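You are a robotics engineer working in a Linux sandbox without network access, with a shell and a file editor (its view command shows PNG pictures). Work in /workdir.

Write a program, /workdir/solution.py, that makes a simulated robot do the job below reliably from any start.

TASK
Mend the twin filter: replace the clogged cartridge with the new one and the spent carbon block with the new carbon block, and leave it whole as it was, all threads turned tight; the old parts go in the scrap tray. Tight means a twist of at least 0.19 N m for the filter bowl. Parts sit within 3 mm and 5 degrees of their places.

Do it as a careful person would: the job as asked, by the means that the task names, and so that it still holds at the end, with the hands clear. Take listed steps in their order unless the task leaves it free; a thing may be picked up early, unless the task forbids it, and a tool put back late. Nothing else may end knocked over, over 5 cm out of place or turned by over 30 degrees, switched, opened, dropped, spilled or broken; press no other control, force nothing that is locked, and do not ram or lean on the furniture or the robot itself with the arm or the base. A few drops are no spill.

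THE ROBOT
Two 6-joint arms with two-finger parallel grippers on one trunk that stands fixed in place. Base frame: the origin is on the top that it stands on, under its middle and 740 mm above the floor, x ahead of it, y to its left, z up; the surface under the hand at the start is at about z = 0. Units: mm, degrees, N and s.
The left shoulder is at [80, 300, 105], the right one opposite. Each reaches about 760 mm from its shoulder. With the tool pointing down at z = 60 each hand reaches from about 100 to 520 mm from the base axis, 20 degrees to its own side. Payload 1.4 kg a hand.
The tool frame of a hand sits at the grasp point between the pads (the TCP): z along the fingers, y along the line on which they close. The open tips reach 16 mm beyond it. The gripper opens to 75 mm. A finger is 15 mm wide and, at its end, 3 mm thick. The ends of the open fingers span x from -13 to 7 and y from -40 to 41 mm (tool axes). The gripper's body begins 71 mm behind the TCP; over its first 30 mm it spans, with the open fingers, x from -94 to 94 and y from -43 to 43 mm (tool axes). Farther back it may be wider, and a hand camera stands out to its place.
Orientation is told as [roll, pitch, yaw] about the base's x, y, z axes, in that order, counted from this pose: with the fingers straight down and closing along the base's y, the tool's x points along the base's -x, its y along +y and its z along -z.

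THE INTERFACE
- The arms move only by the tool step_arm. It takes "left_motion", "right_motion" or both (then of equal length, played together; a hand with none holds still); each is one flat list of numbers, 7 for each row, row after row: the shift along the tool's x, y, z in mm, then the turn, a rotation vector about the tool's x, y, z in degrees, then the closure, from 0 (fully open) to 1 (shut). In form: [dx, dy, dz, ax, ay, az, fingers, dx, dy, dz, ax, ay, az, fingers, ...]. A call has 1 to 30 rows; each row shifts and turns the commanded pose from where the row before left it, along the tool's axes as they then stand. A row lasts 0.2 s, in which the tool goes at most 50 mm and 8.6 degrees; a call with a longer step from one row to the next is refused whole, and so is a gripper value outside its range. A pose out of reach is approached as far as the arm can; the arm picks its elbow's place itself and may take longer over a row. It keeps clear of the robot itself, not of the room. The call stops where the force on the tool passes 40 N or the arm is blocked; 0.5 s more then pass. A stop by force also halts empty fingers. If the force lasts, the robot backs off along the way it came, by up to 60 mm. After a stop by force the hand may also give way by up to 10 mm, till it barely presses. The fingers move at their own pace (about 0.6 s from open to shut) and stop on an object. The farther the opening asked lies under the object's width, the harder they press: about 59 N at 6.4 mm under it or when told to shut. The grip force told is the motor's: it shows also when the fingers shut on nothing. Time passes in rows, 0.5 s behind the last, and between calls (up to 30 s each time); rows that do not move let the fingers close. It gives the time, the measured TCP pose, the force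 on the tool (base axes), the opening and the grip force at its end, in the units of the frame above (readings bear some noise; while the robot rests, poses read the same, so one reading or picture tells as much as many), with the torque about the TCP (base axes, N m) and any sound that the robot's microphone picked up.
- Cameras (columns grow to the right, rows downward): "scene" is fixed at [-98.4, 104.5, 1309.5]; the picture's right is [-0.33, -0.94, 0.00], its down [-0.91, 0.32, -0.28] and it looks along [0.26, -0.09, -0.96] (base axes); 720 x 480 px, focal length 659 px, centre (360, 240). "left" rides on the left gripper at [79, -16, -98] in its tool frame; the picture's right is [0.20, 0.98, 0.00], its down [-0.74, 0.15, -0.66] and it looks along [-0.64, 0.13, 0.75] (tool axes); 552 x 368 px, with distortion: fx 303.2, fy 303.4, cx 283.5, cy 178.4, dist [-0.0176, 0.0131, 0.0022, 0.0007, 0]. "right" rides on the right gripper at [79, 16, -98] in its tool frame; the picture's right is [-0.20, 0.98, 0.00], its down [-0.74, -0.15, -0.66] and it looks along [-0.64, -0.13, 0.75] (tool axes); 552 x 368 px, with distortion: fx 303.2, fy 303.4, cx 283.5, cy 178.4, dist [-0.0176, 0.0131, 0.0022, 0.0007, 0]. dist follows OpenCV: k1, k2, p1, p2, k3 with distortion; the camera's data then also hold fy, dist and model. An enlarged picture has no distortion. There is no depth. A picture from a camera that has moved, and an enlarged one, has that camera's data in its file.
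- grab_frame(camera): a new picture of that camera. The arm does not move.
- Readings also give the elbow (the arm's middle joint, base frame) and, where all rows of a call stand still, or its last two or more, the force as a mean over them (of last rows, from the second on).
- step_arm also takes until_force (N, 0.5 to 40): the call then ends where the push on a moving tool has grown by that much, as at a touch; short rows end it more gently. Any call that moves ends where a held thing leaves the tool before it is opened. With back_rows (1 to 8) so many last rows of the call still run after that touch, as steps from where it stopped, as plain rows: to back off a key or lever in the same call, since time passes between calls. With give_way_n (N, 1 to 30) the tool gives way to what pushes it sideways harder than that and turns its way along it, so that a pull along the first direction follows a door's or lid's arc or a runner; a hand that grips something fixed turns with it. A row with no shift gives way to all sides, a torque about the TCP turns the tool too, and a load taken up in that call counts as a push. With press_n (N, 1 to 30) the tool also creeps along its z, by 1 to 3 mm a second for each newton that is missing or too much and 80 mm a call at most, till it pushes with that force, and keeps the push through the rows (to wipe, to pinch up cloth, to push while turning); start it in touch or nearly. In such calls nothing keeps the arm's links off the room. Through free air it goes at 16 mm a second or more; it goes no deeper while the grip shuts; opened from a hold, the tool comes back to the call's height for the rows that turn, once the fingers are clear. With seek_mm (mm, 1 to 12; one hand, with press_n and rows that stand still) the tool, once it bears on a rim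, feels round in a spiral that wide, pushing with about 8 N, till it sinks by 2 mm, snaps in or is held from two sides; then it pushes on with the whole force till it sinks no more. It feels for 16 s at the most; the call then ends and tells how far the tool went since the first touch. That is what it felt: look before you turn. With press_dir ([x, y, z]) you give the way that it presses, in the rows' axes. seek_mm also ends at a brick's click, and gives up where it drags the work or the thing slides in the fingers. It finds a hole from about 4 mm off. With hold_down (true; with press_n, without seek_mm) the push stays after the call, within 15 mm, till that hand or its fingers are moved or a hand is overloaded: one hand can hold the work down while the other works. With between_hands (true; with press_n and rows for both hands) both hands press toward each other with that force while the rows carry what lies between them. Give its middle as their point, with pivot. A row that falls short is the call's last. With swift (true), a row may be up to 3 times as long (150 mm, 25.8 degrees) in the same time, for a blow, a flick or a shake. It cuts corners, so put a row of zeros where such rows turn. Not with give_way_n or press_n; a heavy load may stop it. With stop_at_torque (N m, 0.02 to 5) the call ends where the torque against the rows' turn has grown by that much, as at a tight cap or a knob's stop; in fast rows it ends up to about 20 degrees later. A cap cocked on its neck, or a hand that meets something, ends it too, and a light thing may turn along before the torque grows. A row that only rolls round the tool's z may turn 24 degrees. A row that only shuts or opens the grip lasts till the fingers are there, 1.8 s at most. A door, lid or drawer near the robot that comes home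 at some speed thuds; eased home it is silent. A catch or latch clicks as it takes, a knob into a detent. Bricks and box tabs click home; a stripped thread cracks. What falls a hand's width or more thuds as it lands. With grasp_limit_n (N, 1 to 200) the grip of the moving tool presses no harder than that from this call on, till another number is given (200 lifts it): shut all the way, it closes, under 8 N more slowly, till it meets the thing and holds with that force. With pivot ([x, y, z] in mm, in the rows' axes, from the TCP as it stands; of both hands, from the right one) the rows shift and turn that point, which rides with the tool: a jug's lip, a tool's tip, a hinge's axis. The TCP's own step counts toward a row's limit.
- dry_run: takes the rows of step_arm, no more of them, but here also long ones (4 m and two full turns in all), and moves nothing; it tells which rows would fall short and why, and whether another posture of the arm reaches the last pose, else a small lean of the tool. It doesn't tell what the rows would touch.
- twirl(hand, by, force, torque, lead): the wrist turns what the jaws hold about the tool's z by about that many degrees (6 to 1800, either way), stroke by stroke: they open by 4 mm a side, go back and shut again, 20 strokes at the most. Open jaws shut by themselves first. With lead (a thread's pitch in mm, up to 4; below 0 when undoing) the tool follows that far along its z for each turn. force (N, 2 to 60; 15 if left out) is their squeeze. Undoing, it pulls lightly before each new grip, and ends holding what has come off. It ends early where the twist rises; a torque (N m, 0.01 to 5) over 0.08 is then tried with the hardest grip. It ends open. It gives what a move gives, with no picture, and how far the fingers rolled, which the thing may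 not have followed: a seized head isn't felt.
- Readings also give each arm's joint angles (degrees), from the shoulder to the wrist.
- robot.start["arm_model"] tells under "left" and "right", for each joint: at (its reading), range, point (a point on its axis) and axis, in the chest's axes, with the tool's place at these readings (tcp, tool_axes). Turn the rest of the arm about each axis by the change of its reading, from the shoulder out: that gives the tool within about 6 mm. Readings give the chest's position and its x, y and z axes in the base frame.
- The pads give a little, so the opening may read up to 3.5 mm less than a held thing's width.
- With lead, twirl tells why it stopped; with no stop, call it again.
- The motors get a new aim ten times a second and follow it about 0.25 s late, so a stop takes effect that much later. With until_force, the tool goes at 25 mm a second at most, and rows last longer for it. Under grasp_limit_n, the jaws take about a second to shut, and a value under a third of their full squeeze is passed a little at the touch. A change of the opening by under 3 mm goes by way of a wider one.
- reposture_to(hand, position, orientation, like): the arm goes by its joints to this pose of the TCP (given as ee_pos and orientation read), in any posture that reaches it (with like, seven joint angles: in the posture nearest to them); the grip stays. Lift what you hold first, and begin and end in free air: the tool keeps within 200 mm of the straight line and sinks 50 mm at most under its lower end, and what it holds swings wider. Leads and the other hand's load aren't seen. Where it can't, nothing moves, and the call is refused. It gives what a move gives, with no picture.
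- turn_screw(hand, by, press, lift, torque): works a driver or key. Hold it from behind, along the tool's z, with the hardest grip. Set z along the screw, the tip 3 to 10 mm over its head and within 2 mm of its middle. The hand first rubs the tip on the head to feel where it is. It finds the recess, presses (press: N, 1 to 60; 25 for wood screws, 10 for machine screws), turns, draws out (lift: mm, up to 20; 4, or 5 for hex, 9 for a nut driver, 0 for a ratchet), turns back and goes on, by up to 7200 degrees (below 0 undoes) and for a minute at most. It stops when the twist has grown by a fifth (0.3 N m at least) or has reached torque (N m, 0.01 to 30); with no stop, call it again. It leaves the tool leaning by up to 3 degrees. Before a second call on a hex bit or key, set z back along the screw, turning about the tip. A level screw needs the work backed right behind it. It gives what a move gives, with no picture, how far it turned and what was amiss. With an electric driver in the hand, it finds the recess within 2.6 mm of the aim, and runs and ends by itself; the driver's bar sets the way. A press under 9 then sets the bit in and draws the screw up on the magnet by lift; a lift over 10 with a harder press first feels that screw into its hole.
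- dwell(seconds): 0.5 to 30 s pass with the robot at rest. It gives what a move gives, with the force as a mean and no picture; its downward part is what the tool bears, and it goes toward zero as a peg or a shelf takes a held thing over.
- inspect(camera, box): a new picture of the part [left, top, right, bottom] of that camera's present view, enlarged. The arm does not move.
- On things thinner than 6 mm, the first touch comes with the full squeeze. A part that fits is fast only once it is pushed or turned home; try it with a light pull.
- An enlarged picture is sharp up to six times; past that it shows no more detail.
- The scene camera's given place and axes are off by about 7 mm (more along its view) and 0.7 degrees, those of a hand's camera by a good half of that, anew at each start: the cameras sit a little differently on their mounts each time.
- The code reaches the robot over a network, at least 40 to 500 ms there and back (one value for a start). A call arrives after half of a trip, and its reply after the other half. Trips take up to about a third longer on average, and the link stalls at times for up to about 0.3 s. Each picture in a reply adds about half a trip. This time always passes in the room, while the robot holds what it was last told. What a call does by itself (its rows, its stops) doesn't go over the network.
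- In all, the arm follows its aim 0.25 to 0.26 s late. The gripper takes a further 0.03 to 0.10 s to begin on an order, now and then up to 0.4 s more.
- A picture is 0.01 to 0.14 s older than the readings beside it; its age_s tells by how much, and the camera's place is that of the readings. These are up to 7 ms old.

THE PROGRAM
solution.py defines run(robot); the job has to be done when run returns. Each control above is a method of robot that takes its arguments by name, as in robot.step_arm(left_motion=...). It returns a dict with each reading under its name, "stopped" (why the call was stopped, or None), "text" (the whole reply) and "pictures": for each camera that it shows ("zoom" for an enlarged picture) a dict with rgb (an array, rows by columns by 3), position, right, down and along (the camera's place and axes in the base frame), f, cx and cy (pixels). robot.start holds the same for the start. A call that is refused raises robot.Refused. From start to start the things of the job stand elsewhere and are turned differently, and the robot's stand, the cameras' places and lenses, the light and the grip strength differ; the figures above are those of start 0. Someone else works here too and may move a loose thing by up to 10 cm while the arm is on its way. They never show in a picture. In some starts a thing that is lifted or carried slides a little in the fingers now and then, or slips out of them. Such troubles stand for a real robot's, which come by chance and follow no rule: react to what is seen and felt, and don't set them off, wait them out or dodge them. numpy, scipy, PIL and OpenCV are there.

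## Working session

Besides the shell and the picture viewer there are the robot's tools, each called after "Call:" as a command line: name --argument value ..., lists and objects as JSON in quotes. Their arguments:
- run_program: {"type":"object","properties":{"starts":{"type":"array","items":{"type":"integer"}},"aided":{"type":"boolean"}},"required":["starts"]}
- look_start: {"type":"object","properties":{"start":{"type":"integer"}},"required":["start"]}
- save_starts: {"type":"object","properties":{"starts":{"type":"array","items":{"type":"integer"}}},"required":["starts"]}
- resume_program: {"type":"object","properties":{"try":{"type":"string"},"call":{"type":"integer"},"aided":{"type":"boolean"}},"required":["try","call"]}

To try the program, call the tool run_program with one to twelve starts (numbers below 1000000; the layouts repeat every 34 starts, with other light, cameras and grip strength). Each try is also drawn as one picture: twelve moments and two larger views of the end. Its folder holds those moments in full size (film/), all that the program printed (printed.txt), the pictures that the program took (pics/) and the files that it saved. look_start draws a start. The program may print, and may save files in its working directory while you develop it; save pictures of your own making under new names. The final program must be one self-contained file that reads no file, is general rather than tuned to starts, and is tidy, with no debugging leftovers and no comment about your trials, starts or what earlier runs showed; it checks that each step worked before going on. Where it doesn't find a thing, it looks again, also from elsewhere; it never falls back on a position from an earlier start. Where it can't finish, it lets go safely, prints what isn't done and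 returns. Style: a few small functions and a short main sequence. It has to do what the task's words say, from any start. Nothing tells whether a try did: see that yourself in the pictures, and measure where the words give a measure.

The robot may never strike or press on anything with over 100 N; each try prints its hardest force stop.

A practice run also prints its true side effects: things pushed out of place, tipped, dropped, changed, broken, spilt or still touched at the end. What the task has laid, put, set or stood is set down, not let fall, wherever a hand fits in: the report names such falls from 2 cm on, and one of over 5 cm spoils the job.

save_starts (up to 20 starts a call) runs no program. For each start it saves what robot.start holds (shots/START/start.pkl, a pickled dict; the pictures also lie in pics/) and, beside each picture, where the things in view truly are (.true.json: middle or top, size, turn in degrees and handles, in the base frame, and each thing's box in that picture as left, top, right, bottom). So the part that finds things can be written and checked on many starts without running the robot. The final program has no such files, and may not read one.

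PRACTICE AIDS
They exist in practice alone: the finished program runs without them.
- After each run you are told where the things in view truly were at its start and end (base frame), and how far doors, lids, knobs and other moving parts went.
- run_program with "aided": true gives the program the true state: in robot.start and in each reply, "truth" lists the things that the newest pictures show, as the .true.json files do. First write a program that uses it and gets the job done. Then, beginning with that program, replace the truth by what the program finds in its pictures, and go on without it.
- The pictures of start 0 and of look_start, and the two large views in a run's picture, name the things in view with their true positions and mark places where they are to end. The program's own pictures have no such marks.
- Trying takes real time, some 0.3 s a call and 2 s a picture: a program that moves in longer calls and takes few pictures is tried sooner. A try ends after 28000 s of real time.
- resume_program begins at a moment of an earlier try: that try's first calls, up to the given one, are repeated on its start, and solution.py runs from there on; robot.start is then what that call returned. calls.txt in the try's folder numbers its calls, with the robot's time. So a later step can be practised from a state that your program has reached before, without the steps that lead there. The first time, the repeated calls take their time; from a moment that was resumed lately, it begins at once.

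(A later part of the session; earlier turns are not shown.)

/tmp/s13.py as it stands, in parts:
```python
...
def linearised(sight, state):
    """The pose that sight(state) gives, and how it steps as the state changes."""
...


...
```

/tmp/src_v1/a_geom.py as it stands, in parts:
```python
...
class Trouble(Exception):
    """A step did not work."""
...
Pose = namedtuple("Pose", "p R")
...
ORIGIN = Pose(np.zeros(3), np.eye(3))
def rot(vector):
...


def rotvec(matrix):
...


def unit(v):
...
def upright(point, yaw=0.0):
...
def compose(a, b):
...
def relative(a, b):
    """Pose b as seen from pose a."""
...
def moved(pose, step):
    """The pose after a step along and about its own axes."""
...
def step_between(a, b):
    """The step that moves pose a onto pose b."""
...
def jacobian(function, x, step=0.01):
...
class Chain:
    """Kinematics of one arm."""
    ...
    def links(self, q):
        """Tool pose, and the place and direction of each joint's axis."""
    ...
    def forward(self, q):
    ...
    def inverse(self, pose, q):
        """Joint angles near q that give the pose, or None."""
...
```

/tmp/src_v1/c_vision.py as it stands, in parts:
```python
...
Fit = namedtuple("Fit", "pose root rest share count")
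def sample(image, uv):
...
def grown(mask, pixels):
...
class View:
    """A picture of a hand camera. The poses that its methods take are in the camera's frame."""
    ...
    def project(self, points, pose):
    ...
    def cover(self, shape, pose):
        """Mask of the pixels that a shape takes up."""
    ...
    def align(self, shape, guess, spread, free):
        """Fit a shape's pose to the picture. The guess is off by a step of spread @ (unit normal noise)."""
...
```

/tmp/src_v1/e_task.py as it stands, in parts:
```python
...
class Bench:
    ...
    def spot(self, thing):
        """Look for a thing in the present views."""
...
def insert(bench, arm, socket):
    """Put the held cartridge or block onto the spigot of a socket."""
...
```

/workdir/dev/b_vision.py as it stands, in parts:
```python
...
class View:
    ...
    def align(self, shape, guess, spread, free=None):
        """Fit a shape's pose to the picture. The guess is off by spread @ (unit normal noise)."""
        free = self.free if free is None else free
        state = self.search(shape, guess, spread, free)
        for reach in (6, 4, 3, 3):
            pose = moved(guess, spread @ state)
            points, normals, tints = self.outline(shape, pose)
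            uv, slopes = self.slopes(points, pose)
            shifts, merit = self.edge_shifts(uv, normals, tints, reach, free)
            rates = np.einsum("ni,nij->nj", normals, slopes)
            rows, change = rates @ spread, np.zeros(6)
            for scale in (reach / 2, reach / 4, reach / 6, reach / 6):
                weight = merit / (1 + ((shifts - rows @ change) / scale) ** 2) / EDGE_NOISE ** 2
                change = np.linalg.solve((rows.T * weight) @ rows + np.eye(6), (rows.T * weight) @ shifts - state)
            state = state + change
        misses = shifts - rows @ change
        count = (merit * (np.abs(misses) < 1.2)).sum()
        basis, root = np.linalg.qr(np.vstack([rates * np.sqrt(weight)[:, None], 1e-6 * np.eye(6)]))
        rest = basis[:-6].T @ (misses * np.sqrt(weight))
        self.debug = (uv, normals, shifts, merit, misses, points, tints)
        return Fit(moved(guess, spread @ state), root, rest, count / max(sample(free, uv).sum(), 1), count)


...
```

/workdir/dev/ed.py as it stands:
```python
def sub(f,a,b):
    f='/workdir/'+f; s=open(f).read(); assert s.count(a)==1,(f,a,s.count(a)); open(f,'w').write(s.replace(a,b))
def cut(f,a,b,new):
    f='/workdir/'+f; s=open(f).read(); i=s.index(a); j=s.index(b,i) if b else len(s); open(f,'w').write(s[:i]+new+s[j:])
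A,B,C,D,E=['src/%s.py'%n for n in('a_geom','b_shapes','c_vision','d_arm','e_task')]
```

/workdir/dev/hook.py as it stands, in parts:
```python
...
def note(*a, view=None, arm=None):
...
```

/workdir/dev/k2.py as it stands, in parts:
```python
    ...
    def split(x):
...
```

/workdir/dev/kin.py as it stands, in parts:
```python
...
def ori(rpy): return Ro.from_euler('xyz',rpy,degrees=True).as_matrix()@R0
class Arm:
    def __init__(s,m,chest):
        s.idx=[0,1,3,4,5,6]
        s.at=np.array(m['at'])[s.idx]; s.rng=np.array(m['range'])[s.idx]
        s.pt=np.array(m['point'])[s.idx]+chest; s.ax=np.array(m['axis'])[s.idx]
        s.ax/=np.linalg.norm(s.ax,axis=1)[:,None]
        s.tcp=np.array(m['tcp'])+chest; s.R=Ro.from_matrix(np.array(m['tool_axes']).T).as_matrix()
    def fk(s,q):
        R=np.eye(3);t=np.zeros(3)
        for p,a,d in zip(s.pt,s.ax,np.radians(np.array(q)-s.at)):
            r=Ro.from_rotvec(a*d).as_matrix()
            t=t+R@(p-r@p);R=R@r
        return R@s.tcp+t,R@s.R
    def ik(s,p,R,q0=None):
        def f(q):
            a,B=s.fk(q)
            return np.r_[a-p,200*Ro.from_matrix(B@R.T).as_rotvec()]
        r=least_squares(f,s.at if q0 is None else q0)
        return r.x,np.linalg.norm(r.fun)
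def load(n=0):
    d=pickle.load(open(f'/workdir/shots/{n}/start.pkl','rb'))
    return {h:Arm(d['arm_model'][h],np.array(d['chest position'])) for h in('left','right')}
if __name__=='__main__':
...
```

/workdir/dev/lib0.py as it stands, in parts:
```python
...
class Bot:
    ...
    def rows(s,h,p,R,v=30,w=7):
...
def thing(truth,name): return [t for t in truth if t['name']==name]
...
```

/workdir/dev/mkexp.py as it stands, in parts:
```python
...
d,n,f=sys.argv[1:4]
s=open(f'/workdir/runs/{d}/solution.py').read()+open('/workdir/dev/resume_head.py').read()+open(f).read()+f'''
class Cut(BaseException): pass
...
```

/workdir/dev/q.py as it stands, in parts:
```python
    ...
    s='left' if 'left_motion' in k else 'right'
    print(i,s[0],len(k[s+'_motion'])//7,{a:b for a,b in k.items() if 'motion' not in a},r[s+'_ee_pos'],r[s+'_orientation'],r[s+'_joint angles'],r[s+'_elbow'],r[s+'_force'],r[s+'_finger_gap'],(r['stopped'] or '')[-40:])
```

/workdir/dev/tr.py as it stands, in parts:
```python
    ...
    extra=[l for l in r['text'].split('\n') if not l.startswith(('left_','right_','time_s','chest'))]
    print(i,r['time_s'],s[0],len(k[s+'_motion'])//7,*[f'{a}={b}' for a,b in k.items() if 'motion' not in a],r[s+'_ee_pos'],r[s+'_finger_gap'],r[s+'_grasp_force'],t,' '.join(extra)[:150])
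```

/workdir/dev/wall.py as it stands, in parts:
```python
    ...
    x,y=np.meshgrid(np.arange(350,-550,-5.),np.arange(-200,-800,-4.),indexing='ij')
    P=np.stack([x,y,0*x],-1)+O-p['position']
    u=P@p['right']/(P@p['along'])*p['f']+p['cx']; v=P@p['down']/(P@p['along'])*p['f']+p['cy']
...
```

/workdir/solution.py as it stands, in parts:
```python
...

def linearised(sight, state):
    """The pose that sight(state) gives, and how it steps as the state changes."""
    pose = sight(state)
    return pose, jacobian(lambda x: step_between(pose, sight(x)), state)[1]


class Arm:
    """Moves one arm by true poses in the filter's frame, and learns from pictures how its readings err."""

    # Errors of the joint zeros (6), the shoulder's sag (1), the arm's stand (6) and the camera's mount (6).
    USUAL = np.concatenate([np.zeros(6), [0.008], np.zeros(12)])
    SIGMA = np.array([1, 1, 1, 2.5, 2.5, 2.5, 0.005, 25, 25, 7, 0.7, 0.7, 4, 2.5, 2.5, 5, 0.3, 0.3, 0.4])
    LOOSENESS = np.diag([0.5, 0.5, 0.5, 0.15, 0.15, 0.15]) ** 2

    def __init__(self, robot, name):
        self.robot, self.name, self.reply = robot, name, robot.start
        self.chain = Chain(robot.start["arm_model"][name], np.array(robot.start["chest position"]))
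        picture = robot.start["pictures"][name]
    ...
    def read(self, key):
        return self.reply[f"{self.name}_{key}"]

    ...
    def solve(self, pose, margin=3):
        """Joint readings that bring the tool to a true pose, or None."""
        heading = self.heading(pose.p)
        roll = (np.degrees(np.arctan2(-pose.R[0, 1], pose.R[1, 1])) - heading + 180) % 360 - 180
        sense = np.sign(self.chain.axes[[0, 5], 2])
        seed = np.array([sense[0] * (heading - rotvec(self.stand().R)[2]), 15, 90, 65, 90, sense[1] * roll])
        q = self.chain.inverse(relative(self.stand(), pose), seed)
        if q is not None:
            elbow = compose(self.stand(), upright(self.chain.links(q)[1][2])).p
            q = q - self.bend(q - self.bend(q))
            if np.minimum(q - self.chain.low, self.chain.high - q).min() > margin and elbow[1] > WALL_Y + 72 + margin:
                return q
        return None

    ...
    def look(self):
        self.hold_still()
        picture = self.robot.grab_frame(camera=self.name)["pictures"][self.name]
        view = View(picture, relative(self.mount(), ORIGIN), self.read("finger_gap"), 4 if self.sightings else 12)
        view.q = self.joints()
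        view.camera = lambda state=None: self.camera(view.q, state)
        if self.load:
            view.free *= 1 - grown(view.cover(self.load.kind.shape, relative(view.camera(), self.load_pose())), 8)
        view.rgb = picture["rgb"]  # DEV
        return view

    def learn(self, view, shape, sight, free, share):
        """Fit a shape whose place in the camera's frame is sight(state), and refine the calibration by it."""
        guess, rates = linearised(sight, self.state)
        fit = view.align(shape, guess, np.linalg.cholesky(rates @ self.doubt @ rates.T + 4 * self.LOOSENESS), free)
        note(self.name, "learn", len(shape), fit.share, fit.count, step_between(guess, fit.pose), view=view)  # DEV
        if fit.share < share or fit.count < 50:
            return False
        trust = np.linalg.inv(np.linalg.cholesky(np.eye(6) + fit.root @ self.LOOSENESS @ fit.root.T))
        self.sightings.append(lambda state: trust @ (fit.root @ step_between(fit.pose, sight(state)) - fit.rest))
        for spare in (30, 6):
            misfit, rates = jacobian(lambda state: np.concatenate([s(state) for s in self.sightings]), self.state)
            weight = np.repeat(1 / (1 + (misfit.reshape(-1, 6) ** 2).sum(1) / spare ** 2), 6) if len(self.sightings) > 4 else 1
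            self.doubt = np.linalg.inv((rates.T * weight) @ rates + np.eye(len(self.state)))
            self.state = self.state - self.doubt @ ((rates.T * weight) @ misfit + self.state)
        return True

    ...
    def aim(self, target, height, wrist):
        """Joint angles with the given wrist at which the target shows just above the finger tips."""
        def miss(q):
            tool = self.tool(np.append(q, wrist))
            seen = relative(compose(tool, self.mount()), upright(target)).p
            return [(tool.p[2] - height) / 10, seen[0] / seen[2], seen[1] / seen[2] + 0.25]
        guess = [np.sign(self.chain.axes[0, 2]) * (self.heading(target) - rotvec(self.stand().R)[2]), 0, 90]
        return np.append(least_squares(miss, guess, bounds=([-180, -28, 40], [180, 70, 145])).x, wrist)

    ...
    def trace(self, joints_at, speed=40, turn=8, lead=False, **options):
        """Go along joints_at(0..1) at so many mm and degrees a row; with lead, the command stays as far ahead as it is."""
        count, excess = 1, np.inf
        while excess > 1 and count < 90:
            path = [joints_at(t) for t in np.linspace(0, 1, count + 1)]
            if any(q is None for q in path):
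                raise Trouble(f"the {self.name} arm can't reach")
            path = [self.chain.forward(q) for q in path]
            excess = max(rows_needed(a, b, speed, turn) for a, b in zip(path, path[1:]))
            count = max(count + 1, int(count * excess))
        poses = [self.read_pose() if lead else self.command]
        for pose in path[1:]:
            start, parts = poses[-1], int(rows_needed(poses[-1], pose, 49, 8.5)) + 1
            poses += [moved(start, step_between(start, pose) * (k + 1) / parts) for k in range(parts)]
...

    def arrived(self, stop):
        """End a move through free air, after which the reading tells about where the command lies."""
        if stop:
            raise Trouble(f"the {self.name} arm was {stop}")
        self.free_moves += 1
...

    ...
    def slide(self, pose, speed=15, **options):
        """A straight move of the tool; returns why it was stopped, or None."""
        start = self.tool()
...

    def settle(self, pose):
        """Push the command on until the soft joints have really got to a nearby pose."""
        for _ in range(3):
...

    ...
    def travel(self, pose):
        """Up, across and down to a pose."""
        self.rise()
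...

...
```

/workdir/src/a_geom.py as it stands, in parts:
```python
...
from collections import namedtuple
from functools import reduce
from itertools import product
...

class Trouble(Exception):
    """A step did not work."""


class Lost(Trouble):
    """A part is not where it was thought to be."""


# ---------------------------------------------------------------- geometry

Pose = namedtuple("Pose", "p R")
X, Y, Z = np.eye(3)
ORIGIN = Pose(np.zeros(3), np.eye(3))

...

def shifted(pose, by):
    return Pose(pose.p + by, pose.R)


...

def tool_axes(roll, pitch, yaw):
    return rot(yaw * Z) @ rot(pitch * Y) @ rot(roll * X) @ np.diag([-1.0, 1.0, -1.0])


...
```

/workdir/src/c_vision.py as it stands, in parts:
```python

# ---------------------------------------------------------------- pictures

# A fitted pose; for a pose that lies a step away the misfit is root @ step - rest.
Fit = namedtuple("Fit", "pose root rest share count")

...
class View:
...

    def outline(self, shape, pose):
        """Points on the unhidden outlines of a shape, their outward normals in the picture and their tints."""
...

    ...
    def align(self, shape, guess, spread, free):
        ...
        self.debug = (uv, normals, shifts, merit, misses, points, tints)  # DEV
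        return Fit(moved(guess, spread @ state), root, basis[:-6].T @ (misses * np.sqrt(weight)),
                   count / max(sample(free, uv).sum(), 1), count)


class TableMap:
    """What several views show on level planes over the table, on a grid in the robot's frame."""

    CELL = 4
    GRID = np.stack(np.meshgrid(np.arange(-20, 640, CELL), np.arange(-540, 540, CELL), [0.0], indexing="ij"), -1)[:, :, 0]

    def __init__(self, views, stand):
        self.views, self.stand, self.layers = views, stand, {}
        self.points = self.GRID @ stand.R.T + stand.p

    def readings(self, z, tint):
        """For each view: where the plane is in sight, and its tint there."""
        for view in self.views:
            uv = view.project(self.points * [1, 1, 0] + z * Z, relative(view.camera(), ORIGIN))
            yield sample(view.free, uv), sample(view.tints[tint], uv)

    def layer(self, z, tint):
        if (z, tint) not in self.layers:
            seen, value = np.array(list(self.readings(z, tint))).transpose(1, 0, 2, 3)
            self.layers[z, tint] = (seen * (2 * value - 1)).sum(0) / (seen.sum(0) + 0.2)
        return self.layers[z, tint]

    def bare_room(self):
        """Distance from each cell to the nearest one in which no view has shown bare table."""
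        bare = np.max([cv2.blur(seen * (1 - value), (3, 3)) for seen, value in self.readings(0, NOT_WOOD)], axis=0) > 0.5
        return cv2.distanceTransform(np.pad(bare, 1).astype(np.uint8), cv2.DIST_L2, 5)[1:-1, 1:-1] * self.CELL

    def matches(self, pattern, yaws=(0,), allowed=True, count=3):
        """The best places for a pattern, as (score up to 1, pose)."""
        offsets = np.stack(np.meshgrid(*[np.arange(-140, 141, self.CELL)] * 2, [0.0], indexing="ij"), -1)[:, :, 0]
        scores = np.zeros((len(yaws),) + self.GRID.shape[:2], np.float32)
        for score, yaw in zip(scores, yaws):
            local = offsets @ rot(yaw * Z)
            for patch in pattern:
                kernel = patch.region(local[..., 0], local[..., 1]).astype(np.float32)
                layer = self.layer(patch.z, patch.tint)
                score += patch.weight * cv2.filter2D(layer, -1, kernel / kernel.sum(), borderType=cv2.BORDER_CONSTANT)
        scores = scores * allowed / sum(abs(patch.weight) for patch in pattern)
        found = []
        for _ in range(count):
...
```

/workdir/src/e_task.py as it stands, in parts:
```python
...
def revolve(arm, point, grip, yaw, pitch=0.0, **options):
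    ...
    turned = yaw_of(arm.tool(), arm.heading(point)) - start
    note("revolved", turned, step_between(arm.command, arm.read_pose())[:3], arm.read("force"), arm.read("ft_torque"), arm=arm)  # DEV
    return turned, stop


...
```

```bash
cd /workdir; python - <<'E'
import sys; sys.path.insert(0,'dev')
from ed import *
# ---- geometry
cut(A,"class Trouble","# ------",'''class Trouble(Exception):
    """The job can't go on."""


class Setback(Trouble):
    """A step has to be begun again, after a search for the things that are missing."""

    def __init__(self, why, *missing):
        super().__init__(why)
        self.missing = missing


''')
sub(A,"from functools import reduce","from functools import partial, reduce")
sub(A,'''def shifted(pose, by):''','''def tipped(point, angle, yaw=0.0):
    """A pose whose z axis is tipped from the upright toward the yaw."""
    return Pose(np.asarray(point, float), rot(yaw * Z) @ rot(angle * Y))


def yaw_of(pose, near=0):
    return near + (np.degrees(np.arctan2(-pose.R[0, 1], pose.R[1, 1])) - near + 180) % 360 - 180


def apart(a, b):
    """Distance between points as seen from above."""
    return np.linalg.norm(a[..., :2] - b[..., :2], axis=-1)


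def shifted(pose, by):''')
sub(A,'''def tool_axes(''','''def linearised(sight, state):
    """The pose that sight(state) gives, and how it steps as the state changes."""
    pose = sight(state)
    return pose, jacobian(lambda x: step_between(pose, sight(x)), state)[1]


def tool_axes(''')
cut(D,"def linearised","class Arm","")
E
cat > src/b_shapes.py <<'E'


# ---------------------------------------------------------------- what things look like

NOT_WOOD, WHITE, DARK, BLUE, GREEN, GLASS, INK = range(7)

# A shape is a list of convex pieces; each hides the outlines of those before it.
Piece = namedtuple("Piece", "cloud tint")

# A pattern is a list of level regions that should (weight > 0) or should not have a tint.
Patch = namedtuple("Patch", "z tint region weight")

# A way to rest on the table: tipped by an angle, it shows a pattern at one of some yaws.
Rest = namedtuple("Rest", "angle yaws pattern")

Kind = namedtuple("Kind", "radius height shape rests")


def drum(radius, low, high):
    angles = np.linspace(0, 2 * np.pi, 48, endpoint=False)
    return np.array([[radius * np.cos(a), radius * np.sin(a), z] for z in (low, high) for a in angles])


def rounded_box(half_x, half_y, height, radius):
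    ball = [tipped(ORIGIN.p, *angles).R[:, 2] for angles in product(np.linspace(0, 180, 9), np.arange(0, 360, 22.5))]
    corners = np.array([[x * (half_x - radius), y * (half_y - radius), z]
                        for x in (-1, 1) for y in (-1, 1) for z in (radius, height - radius)])
    return np.unique((corners[:, None] + radius * np.array(ball)).reshape(-1, 3).round(3), axis=0)


def beyond(points, half_x, half_y):
    """How far points lie outside a rectangle, as seen from above."""
    return np.maximum(abs(points[..., 0]) - half_x, abs(points[..., 1]) - half_y)


def ring(inner, outer, centre=ORIGIN.p):
    return lambda points: abs(2 * apart(points, centre) - inner - outer) <= outer - inner


def border(half_x, half_y, inner, outer, x=0):
    return lambda points: abs(2 * beyond(points - x * X, half_x, half_y) - inner - outer) <= outer - inner


def placed(shape, pose):
    return [Piece(piece.cloud @ pose.R.T + pose.p, piece.tint) for piece in shape]


def resting(kind, spot, angle, yaw=0.0):
    """The pose of a thing's foot when the thing rests, tipped by 0, 90 or 180 degrees, with its middle over a spot."""
    pose = tipped(spot + (kind.radius if angle == 90 else kind.height / 2) * Z, angle, yaw)
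    return shifted(pose, -kind.height / 2 * pose.R[:, 2])


# Cross-sections of a finger in the tool frame: z, front x, back x, thickness.
FINGER = [[16.7, 4.4, -7.4, 2.65], [-11.9, 6.3, -29, 6.2], [-44.3, 7.6, -47.9, 18.3],
          [-56, 8, -98, 25], [-72, 8, -100, 25]]


def fingers(gap, sections=len(FINGER)):
    corners = np.array([[[[x, side * (gap / 2 + y), z] for x in (front, back) for y in (0, thick)]
                         for z, front, back, thick in FINGER[:sections]] for side in (-1, 1)])
    return [Piece(np.vstack(pair), NOT_WOOD) for finger in corners for pair in zip(finger, finger[1:])]


CARTRIDGE_SHAPE = [Piece(drum(20.9, 0, 7), BLUE), Piece(drum(20.5, 8, 85), None), Piece(drum(20.9, 84.7, 92), BLUE)]
CARTRIDGE = Kind(21, 92, CARTRIDGE_SHAPE, [
    Rest(0, [0], [Patch(92, BLUE, ring(0, 17), 2), Patch(92, BLUE, ring(26, 34), -1)]),
    Rest(90, range(90, 270, 10), [Patch(26, BLUE, border(5, 16, -99, 0, x), 1) for x in (-43, 43)]
         + [Patch(26, BLUE, border(24, 20, -99, 0), -0.5), Patch(26, BLUE, border(46, 21, 14, 24), -0.5)])])

BLOCK = Kind(21, 92, [Piece(drum(20.7, 0, 92), INK)], [
    Rest(0, [0], [Patch(z, DARK, ring(0, 16), 1) for z in (10, 50, 92)]
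         + [Patch(z, DARK, ring(27, 35), -1) for z in (10, 92)]),
    Rest(90, range(90, 270, 10), [Patch(21, DARK, border(46, 21, -99, -3), 1),
                                  Patch(21, DARK, border(46, 21, 8, 18), -1)])])

GLASS_WALL = np.vstack([drum(19.15 + 9 * np.cos(a), 17, 92.6 + 9 * np.sin(a)) for a in np.radians([0, 22, 45, 67, 90])])
BOWL = Kind(29.5, 102.5, [Piece(GLASS_WALL, GLASS), Piece(drum(29.45, 0.4, 17), BLUE)], [
    Rest(angle, [0], [Patch(z, BLUE, ring(23, 30), 2), Patch(z, BLUE, ring(0, 12), -0.5),
                      Patch(z, BLUE, ring(38, 46), -1)]) for angle, z in ((0, 8), (180, 94))] + [
    Rest(90, range(0, 360, 10), [Patch(32, BLUE, border(8, 27, -99, 0, -43), 1.5),
                                 Patch(30, NOT_WOOD, border(38, 24, -99, 0, 8), 0.5),
                                 Patch(30, BLUE, border(51, 29, 12, 22), -0.5)])])

TRAY_SIZE, TRAY_FLOOR = (85, 65), 4
TRAY_RIM = rounded_box(*TRAY_SIZE, 30, 12) * [1, 1, 0]
TRAY = Kind(107, 30, [Piece(np.vstack([TRAY_RIM + 3 * Z, TRAY_RIM + 29 * Z]), GREEN)], [
    Rest(0, range(0, 180, 5), [Patch(28, GREEN, border(*TRAY_SIZE, -99, -3), 1),
                               Patch(28, GREEN, border(*TRAY_SIZE, 3, 15), -1)])])

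SEDIMENT, CARBON = np.array([0, 52, 28.0]), np.array([0, -52, 28.0])
THREAD_PITCH, THREAD_DEPTH, TIGHT = 3.0, 6.5, 0.19

BASE_SIZE = (50, 100)
FILTER_SHAPE = ([Piece(rounded_box(11.8, 122, 5.2, 0), NOT_WOOD), Piece(rounded_box(50.15, 100.1, 28, 4.7), NOT_WOOD)]
                + placed(BOWL.shape, upright(CARBON)) + placed(BOWL.shape + CARTRIDGE_SHAPE[2:], upright(SEDIMENT)))
FILTER_PATTERN = [
    Patch(28, NOT_WOOD, border(*BASE_SIZE, -99, -3), 1), Patch(28, WHITE, border(*BASE_SIZE, -16, -4), 1),
    Patch(14, NOT_WOOD, border(*BASE_SIZE, 8, 22), -1.5), Patch(14, BLUE, ring(0, 7, 60 * X + 60 * Y), 0.2),
    Patch(36, BLUE, ring(22, 30, SEDIMENT), 0.5), Patch(36, BLUE, ring(22, 30, CARBON), 0.5),
    Patch(120, BLUE, ring(0, 18, SEDIMENT), 0.5), Patch(120, BLUE, ring(0, 18, CARBON), -0.5)]

# Fixed obstacles as upright posts (x, y, radius, top): the filter's in its own frame, the robot's in its own.
FITTINGS = [(37, -91, 5, 105), (46, -106, 8, 112), (56, -122, 8, 112), (64, -135, 8, 108), (60, 60, 9, 22)]
ROBOT_FEET = [(0, 0, 58, 65), (0, 0, 46, 115), (-25, 0, 43, 220), (60, 300, 68, 160), (60, -300, 68, 160)]
WALL_Y = -515
E
python - <<'E'
import sys; sys.path.insert(0,'/workdir/dev')
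from ed import *
sub(C,'Fit = namedtuple("Fit", "pose root rest share count")','Fit = namedtuple("Fit", "pose root rest count seen")')
sub(C,'# A fitted pose; for a pose that lies a step away the misfit is root @ step - rest.','''# A fitted pose. For a pose that lies a step away the misfit is root @ step - rest.
# Of the outline's points that can be seen, count lie on an edge.''')
sub(C,'''        return Fit(moved(guess, spread @ state), root, basis[:-6].T @ (misses * np.sqrt(weight)),
                   count / max(sample(free, uv).sum(), 1), count)''','''        rest = basis[:-6].T @ (misses * np.sqrt(weight))
        return Fit(moved(guess, spread @ state), root, rest, count, sample(free, uv).sum())''')
cut(C,"class TableMap",None,'''class TableMap:
    """What several views show on level planes over the table, on a grid in the robot's frame."""

    CELL = 4
    GRID = np.mgrid[-20:640:CELL, -540:540:CELL, :1][..., 0].transpose(1, 2, 0)
    OFFSETS = np.mgrid[-140:141:CELL, -140:141:CELL, :1][..., 0].transpose(1, 2, 0)

    def __init__(self, views, stand):
        self.views, self.stand, self.layers = views, stand, {}
        self.points = (self.GRID @ stand.R.T + stand.p) * [1, 1, 0]
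        bare = np.max([cv2.blur(seen * (1 - value), (3, 3)) for seen, value in self.readings(0, NOT_WOOD)], axis=0)
        bare = np.pad(bare > 0.5, 1).astype(np.uint8)
        self.bare_room = self.CELL * cv2.distanceTransform(bare, cv2.DIST_L2, 5)[1:-1, 1:-1]

    def readings(self, z, tint):
        """For each view: where the plane is in sight, and its tint there."""
        for view in self.views:
            uv = view.project(self.points + z * Z, relative(view.camera(), ORIGIN))
            yield sample(view.free, uv), sample(view.tints[tint], uv)

    def layer(self, z, tint):
        if (z, tint) not in self.layers:
            seen, value = np.array(list(self.readings(z, tint))).transpose(1, 0, 2, 3)
            self.layers[z, tint] = (seen * (2 * value - 1)).sum(0) / (seen.sum(0) + 0.2)
        return self.layers[z, tint]

    def matches(self, pattern, yaws, allowed=True, count=3):
        """The best places for a pattern, as (score up to 1, point, yaw)."""
        scores = np.zeros((len(yaws),) + self.GRID.shape[:2], np.float32)
        for (score, yaw), patch in product(zip(scores, yaws), pattern):
            kernel = patch.region(self.OFFSETS @ rot(yaw * Z)).astype(np.float32)
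            layer = self.layer(patch.z, patch.tint)
            score += patch.weight * cv2.filter2D(layer, -1, kernel / kernel.sum(), borderType=cv2.BORDER_CONSTANT)
        scores = scores * allowed / sum(abs(patch.weight) for patch in pattern)
        for _ in range(count):
            k, i, j = np.unravel_index(scores.argmax(), scores.shape)
            yield scores[k, i, j], self.points[i, j], yaws[k] + yaw_of(self.stand)
            scores[:, apart(self.points, self.points[i, j]) < 30] = -1
''')
E
cat > src/d_arm.py <<'E'


# ---------------------------------------------------------------- one arm

OPEN = 75.0
CRUISE, OVERHEAD = 238.0, 160.0
PARKED = np.array([-7, -8, 85, 72, 90, 0.0])


def rows_needed(a, b, speed, turn):
    step = step_between(a, b)
    return max(np.linalg.norm(step[:3]) / speed, np.linalg.norm(step[3:]) / turn)


def stand_off(tool):
    """Where the hand looks from, before it closes in on a thing and after it has left it."""
    return shifted(tool, 55 * Z - 25 * unit(tool.R[:, 2] * [1, 1, 0]) * min(1, 8 * np.hypot(*tool.R[:2, 2])))


class Arm:
    """Moves one arm by true poses in the filter's frame, and learns from pictures how its readings err."""

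    # Errors of the joint zeros (6), the shoulder's sag (1), the arm's stand (6) and the camera's mount (6).
    USUAL = np.concatenate([np.zeros(6), [0.008], np.zeros(12)])
    SIGMA = np.array([1, 1, 1, 2.5, 2.5, 2.5, 0.005, 25, 25, 7, 0.7, 0.7, 4, 2.5, 2.5, 5, 0.3, 0.3, 0.4])
    LOOSENESS = np.diag([0.5, 0.5, 0.5, 0.15, 0.15, 0.15]) ** 2

    def __init__(self, robot, name):
        self.robot, self.name, self.reply = robot, name, robot.start
        self.chain = Chain(robot.start["arm_model"][name], np.array(robot.start["chest position"]))
        picture = robot.start["pictures"][name]
        axes = rot(rotvec(np.array([picture["right"], picture["down"], picture["along"]]).T))
        self.given_mount = relative(self.read_pose(), Pose(np.array(picture["position"]), axes))
        self.forget()
        self.command, self.free_moves = self.read_pose(), 0
        self.opening, self.load, self.grip = OPEN, None, None

    # -- readings and the model of their errors

    def forget(self):
        self.given_stand, self.sightings = ORIGIN, []
        self.state, self.doubt = np.zeros(len(self.SIGMA)), np.eye(len(self.SIGMA))

    def read(self, key):
        return self.reply[f"{self.name}_{key}"]

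    def read_pose(self):
        return Pose(np.array(self.read("ee_pos")), tool_axes(*self.read("orientation")))

    def joints(self):
        return np.array(self.read("joint angles"))[Chain.JOINTS]

    def errors(self, state):
        return self.USUAL + self.SIGMA * (self.state if state is None else state)

    def stand(self, state=None):
        return moved(self.given_stand, self.errors(state)[7:13])

    def mount(self, state=None):
        return moved(self.given_mount, self.errors(state)[13:])

    def bend(self, q, state=None):
        errors = self.errors(state)
        return errors[:6] + errors[6] * q * [0, 1, 0, 0, 0, 0]

    def tool(self, q=None, state=None):
        q = self.joints() if q is None else q
        return compose(self.stand(state), self.chain.forward(q + self.bend(q, state)))

    def camera(self, q, state=None):
        return compose(self.tool(q, state), self.mount(state))

    def load_pose(self, tool=None):
        return compose(tool or self.tool(), relative(self.grip, ORIGIN))

    def note_grip(self, pose):
        """Note how the tool holds a load that has this pose; parts are round, so their own turn is left out."""
        grip = relative(pose, self.tool())
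        self.grip = compose(upright(ORIGIN.p, -yaw_of(grip)), grip)

    def foot(self):
        return compose(self.stand(), upright(self.chain.points[0])).p

    def heading(self, point):
        x, y, _ = point - self.foot()
        return np.degrees(np.arctan2(y, x))

    def solve(self, pose, margin=3):
        """Joint readings that bring the tool to a true pose, or None."""
        heading, sense = self.heading(pose.p), np.sign(self.chain.axes[[0, 5], 2])
        roll = yaw_of(pose, heading) - heading
        seed = np.array([sense[0] * (heading - yaw_of(self.stand())), 15, 90, 65, 90, sense[1] * roll])
        q = self.chain.inverse(relative(self.stand(), pose), seed)
        if q is None:
            return None
        elbow = compose(self.stand(), upright(self.chain.links(q)[1][2])).p
        q = q - self.bend(q - self.bend(q))
        return q if min(*(q - self.chain.low), *(self.chain.high - q), elbow[1] - WALL_Y - 72) > margin else None

    # -- looking

    def look(self):
        self.send([np.zeros(6)])
        picture = self.robot.grab_frame(camera=self.name)["pictures"][self.name]
        view = View(picture, relative(self.mount(), ORIGIN), self.read("finger_gap"), 4 if self.sightings else 12)
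        view.camera = partial(self.camera, self.joints())
        view.rgb = picture["rgb"]  # DEV
        if self.load:
            self.measure_grip(view)
            view.hide(self.load.kind.shape, self.load_pose(), 8)
        return view

    def measure_grip(self, view):
        """See how the load sits in the fingers; it may have slid down or swung."""
        def fit(slack, slide=0, swing=0):
            held = shifted(relative(self.grip, ORIGIN), -slide * self.tool().R[2])

            def sight(x):
                return relative(self.mount(), compose(moved(tipped(ORIGIN.p, swing), x * slack), held))
            fit = view.align(self.load.kind.shape, *linearised(sight, np.zeros(6)), view.inside)
            if slack[0] == 1: note("held", self.load.name, fit.count, fit.seen, step_between(sight(np.zeros(6)), fit.pose), view=view)  # DEV
            return fit

        near = fit([1, 0.5, 1, 0.5, 0.5, 0.01])
        far = max((fit([3, 0.5, 5, 0.5, 5, 0.01], *start) for start in product((0, 15, 30), (-14, 0, 14))),
                  key=lambda fit: fit.count)
        best = far if far.count > 1.2 * near.count + 5 else near
        if best is far: note("SLID", far.count, far.seen, step_between(near.pose, far.pose), arm=self)  # DEV
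        if best.count > 35:
            self.note_grip(compose(view.camera(), best.pose))

    def learn(self, view, shape, sight, free, share):
        """Fit a shape whose place in the camera's frame is sight(state), and refine the calibration by it."""
        guess, rates = linearised(sight, self.state)
        fit = view.align(shape, guess, np.linalg.cholesky(rates @ self.doubt @ rates.T + 4 * self.LOOSENESS), free)
        note(self.name, "learn", len(shape), fit.count, fit.seen, step_between(guess, fit.pose), view=view)  # DEV
        if fit.count < max(50, share * fit.seen):
            return False
        trust = np.linalg.inv(np.linalg.cholesky(np.eye(6) + fit.root @ self.LOOSENESS @ fit.root.T))
        self.sightings.append(lambda state: trust @ (fit.root @ step_between(fit.pose, sight(state)) - fit.rest))
        for spare in (30, 6):
            misfit, rates = jacobian(lambda state: np.concatenate([s(state) for s in self.sightings]), self.state)
            weight = np.repeat(1 / (1 + (misfit.reshape(-1, 6) ** 2).sum(1) / spare ** 2), 6)
            weighted = rates.T * (weight if len(self.sightings) > 4 else 1)
            self.doubt = np.linalg.inv(weighted @ rates + np.eye(len(self.state)))
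            self.state = self.state - self.doubt @ (weighted @ misfit + self.state)
        return True

    def learn_mount(self, view):
        shape = fingers(self.read("finger_gap"), 3)
        return self.learn(view, shape, lambda state: relative(self.mount(state), ORIGIN), view.inside, 0.2)

    def learn_filter(self, view):
        return self.learn(view, FILTER_SHAPE, lambda state: relative(view.camera(state), ORIGIN), view.free, 0.4)

    def aim(self, target, height, wrist):
        """Joint angles with the given wrist at which the target shows just above the finger tips."""
        def miss(q):
            tool = self.tool(np.append(q, wrist))
            seen = relative(compose(tool, self.mount()), upright(target)).p
            return [(tool.p[2] - height) / 10, seen[0] / seen[2], seen[1] / seen[2] + 0.25]
        guess = [np.sign(self.chain.axes[0, 2]) * (self.heading(target) - yaw_of(self.stand())), 0, 90]
        return np.append(least_squares(miss, guess, bounds=([-180, -28, 40], [180, 70, 145])).x, wrist)

    # -- moving

    def send(self, rows, **options):
        """Play rows, keeping track of the commanded pose and of the load; returns why they were stopped, or None."""
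        for first in range(0, len(rows), 30):
            motion = [float(x) for row in rows[first:first + 30] for x in (*row, 1 - self.opening / OPEN)]
            self.reply = self.robot.step_arm(**{self.name + "_motion": motion}, **options)
            stop = self.reply["stopped"]
            self.command = reduce(moved, rows[first:first + 30], self.command)
            if stop or "press_n" in options:
                self.command, self.free_moves = self.read_pose(), 0
            if self.load and (self.read("finger_gap") < 2 * self.load.kind.radius - 12 or "left the tool" in str(stop)):
                thing, self.load = self.load, None
                thing.pose = thing.home
                raise Setback(f"the {thing.name} slipped out of the fingers", thing)
            if stop:
                note(self.name, "stopped", stop.split(";")[0].split(":")[-1][:60], self.read("force"), self.read("ft_torque"))  # DEV
                return stop
        return None

    def set_fingers(self, opening, force=200):
        self.opening = opening
        self.send([np.zeros(6)], grasp_limit_n=force)

    def trace(self, joints_at, speed=40, turn=8, lead=False, **options):
        """Go along joints_at(0..1) at so many mm and degrees a row; with lead, the command keeps its lead."""
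        count, excess = 1, np.inf
        while excess > 1 and count < 90:
            path = [joints_at(t) for t in np.linspace(0, 1, count + 1)]
            if any(q is None for q in path):
                raise Trouble(f"the {self.name} arm can't reach")
            path = [self.chain.forward(q) for q in path]
            excess = max(rows_needed(a, b, speed, turn) for a, b in zip(path, path[1:]))
            count = max(count + 1, int(count * excess))
        poses = [self.read_pose() if lead else self.command]
        for pose in path[1:]:
            start, parts = poses[-1], int(rows_needed(poses[-1], pose, 49, 8.5)) + 1
            poses += [moved(start, step_between(start, pose) * (k + 1) / parts) for k in range(parts)]
        return self.send([step_between(a, b) for a, b in zip(poses, poses[1:])], **options)

    def arrived(self, stop):
        """End a move through free air, after which the reading tells about where the command lies."""
        if stop:
            raise Trouble(f"the {self.name} arm was {stop}")
        self.free_moves += 1
        self.command = moved(self.command, max(1 / self.free_moves, 0.2) * step_between(self.command, self.read_pose()))

    def swing(self, goal, speed=40):
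        """A move in joint space; the elbow keeps the tool from dipping under both ends."""
        if goal is None:
            raise Trouble(f"the {self.name} arm can't reach")
        start = self.joints()
        floor = min(self.tool(q).p[2] for q in (start, goal))

        def joints_at(t):
            q = start + t * (goal - start)
            return q - np.eye(6)[2] * max(floor - self.tool(q).p[2], 0) / 5
        self.arrived(self.trace(joints_at, speed))

    def slide(self, pose, speed=15, **options):
        """A straight move of the tool; returns why it was stopped, or None."""
        start = self.tool()
        step = step_between(start, pose)
        return self.trace(lambda t: self.solve(moved(start, t * step), margin=-5), speed, **options)

    def settle(self, pose):
        """Push the command on until the soft joints have really got to a nearby pose."""
        for _ in range(3):
            miss = step_between(self.tool(), pose)
            if np.linalg.norm(miss[:3]) < 1 and np.linalg.norm(miss[3:]) < 0.6:
                break
            self.slide(pose, lead=True)

    def back_off(self):
        self.arrived(self.slide(stand_off(self.tool())))

    def cruising_height(self, pose):
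        """The height at which the tool, turned as in this pose, and its load pass over everything."""
        pieces = placed(self.load.kind.shape, self.load_pose(pose)) if self.load else []
        return max([CRUISE] + [OVERHEAD + pose.p[2] - piece.cloud[:, 2].min() for piece in pieces])

    def above(self, pose):
        """Joint angles at cruising height over a pose, leaning and shifted outward as far as the arm needs."""
        point = np.append(pose.p[:2], max(pose.p[2], self.cruising_height(pose)))
        outward = rot(self.heading(point) * Z) @ X
        solutions = (self.solve(Pose(point + shift * outward, rot(lean * np.cross(outward, Z)) @ pose.R), margin=5)
                     for lean, shift in sorted(product(range(0, 60, 3), range(0, 100, 20)), key=sum))
        return next((q for q in solutions if q is not None), None)

    def rise(self):
        if self.tool().p[2] < self.cruising_height(self.tool()) - 15:
            self.swing(self.above(self.tool()), 30)

    def travel(self, pose):
        """Up, across and down to a pose."""
        self.rise()
        self.swing(self.above(pose))
        self.swing(self.solve(pose, margin=0), 30)

    def retire(self):
        if np.abs(self.joints() - PARKED).max() > 8:
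            self.rise()
            self.swing(PARKED)
E
python - <<'E'
import sys; sys.path.insert(0,'/workdir/dev')
from ed import *
sub(C,'''    def outline(self''','''    def hide(self, shape, pose, margin):
        """Rule out the pixels of a shape whose pose is given in the filter's frame."""
        self.free = self.free * (1 - grown(self.cover(shape, relative(self.camera(), pose)), margin))

    def outline(self''')
sub(D,"            view.hide(self.load.kind.shape, self.load_pose(), 8)","            view.free *= 1 - grown(view.cover(self.load.kind.shape, relative(view.camera(), self.load_pose())), 8)")
cut(C,"    def hide(","    def outline(","")
E
```

```text
(no output)
```

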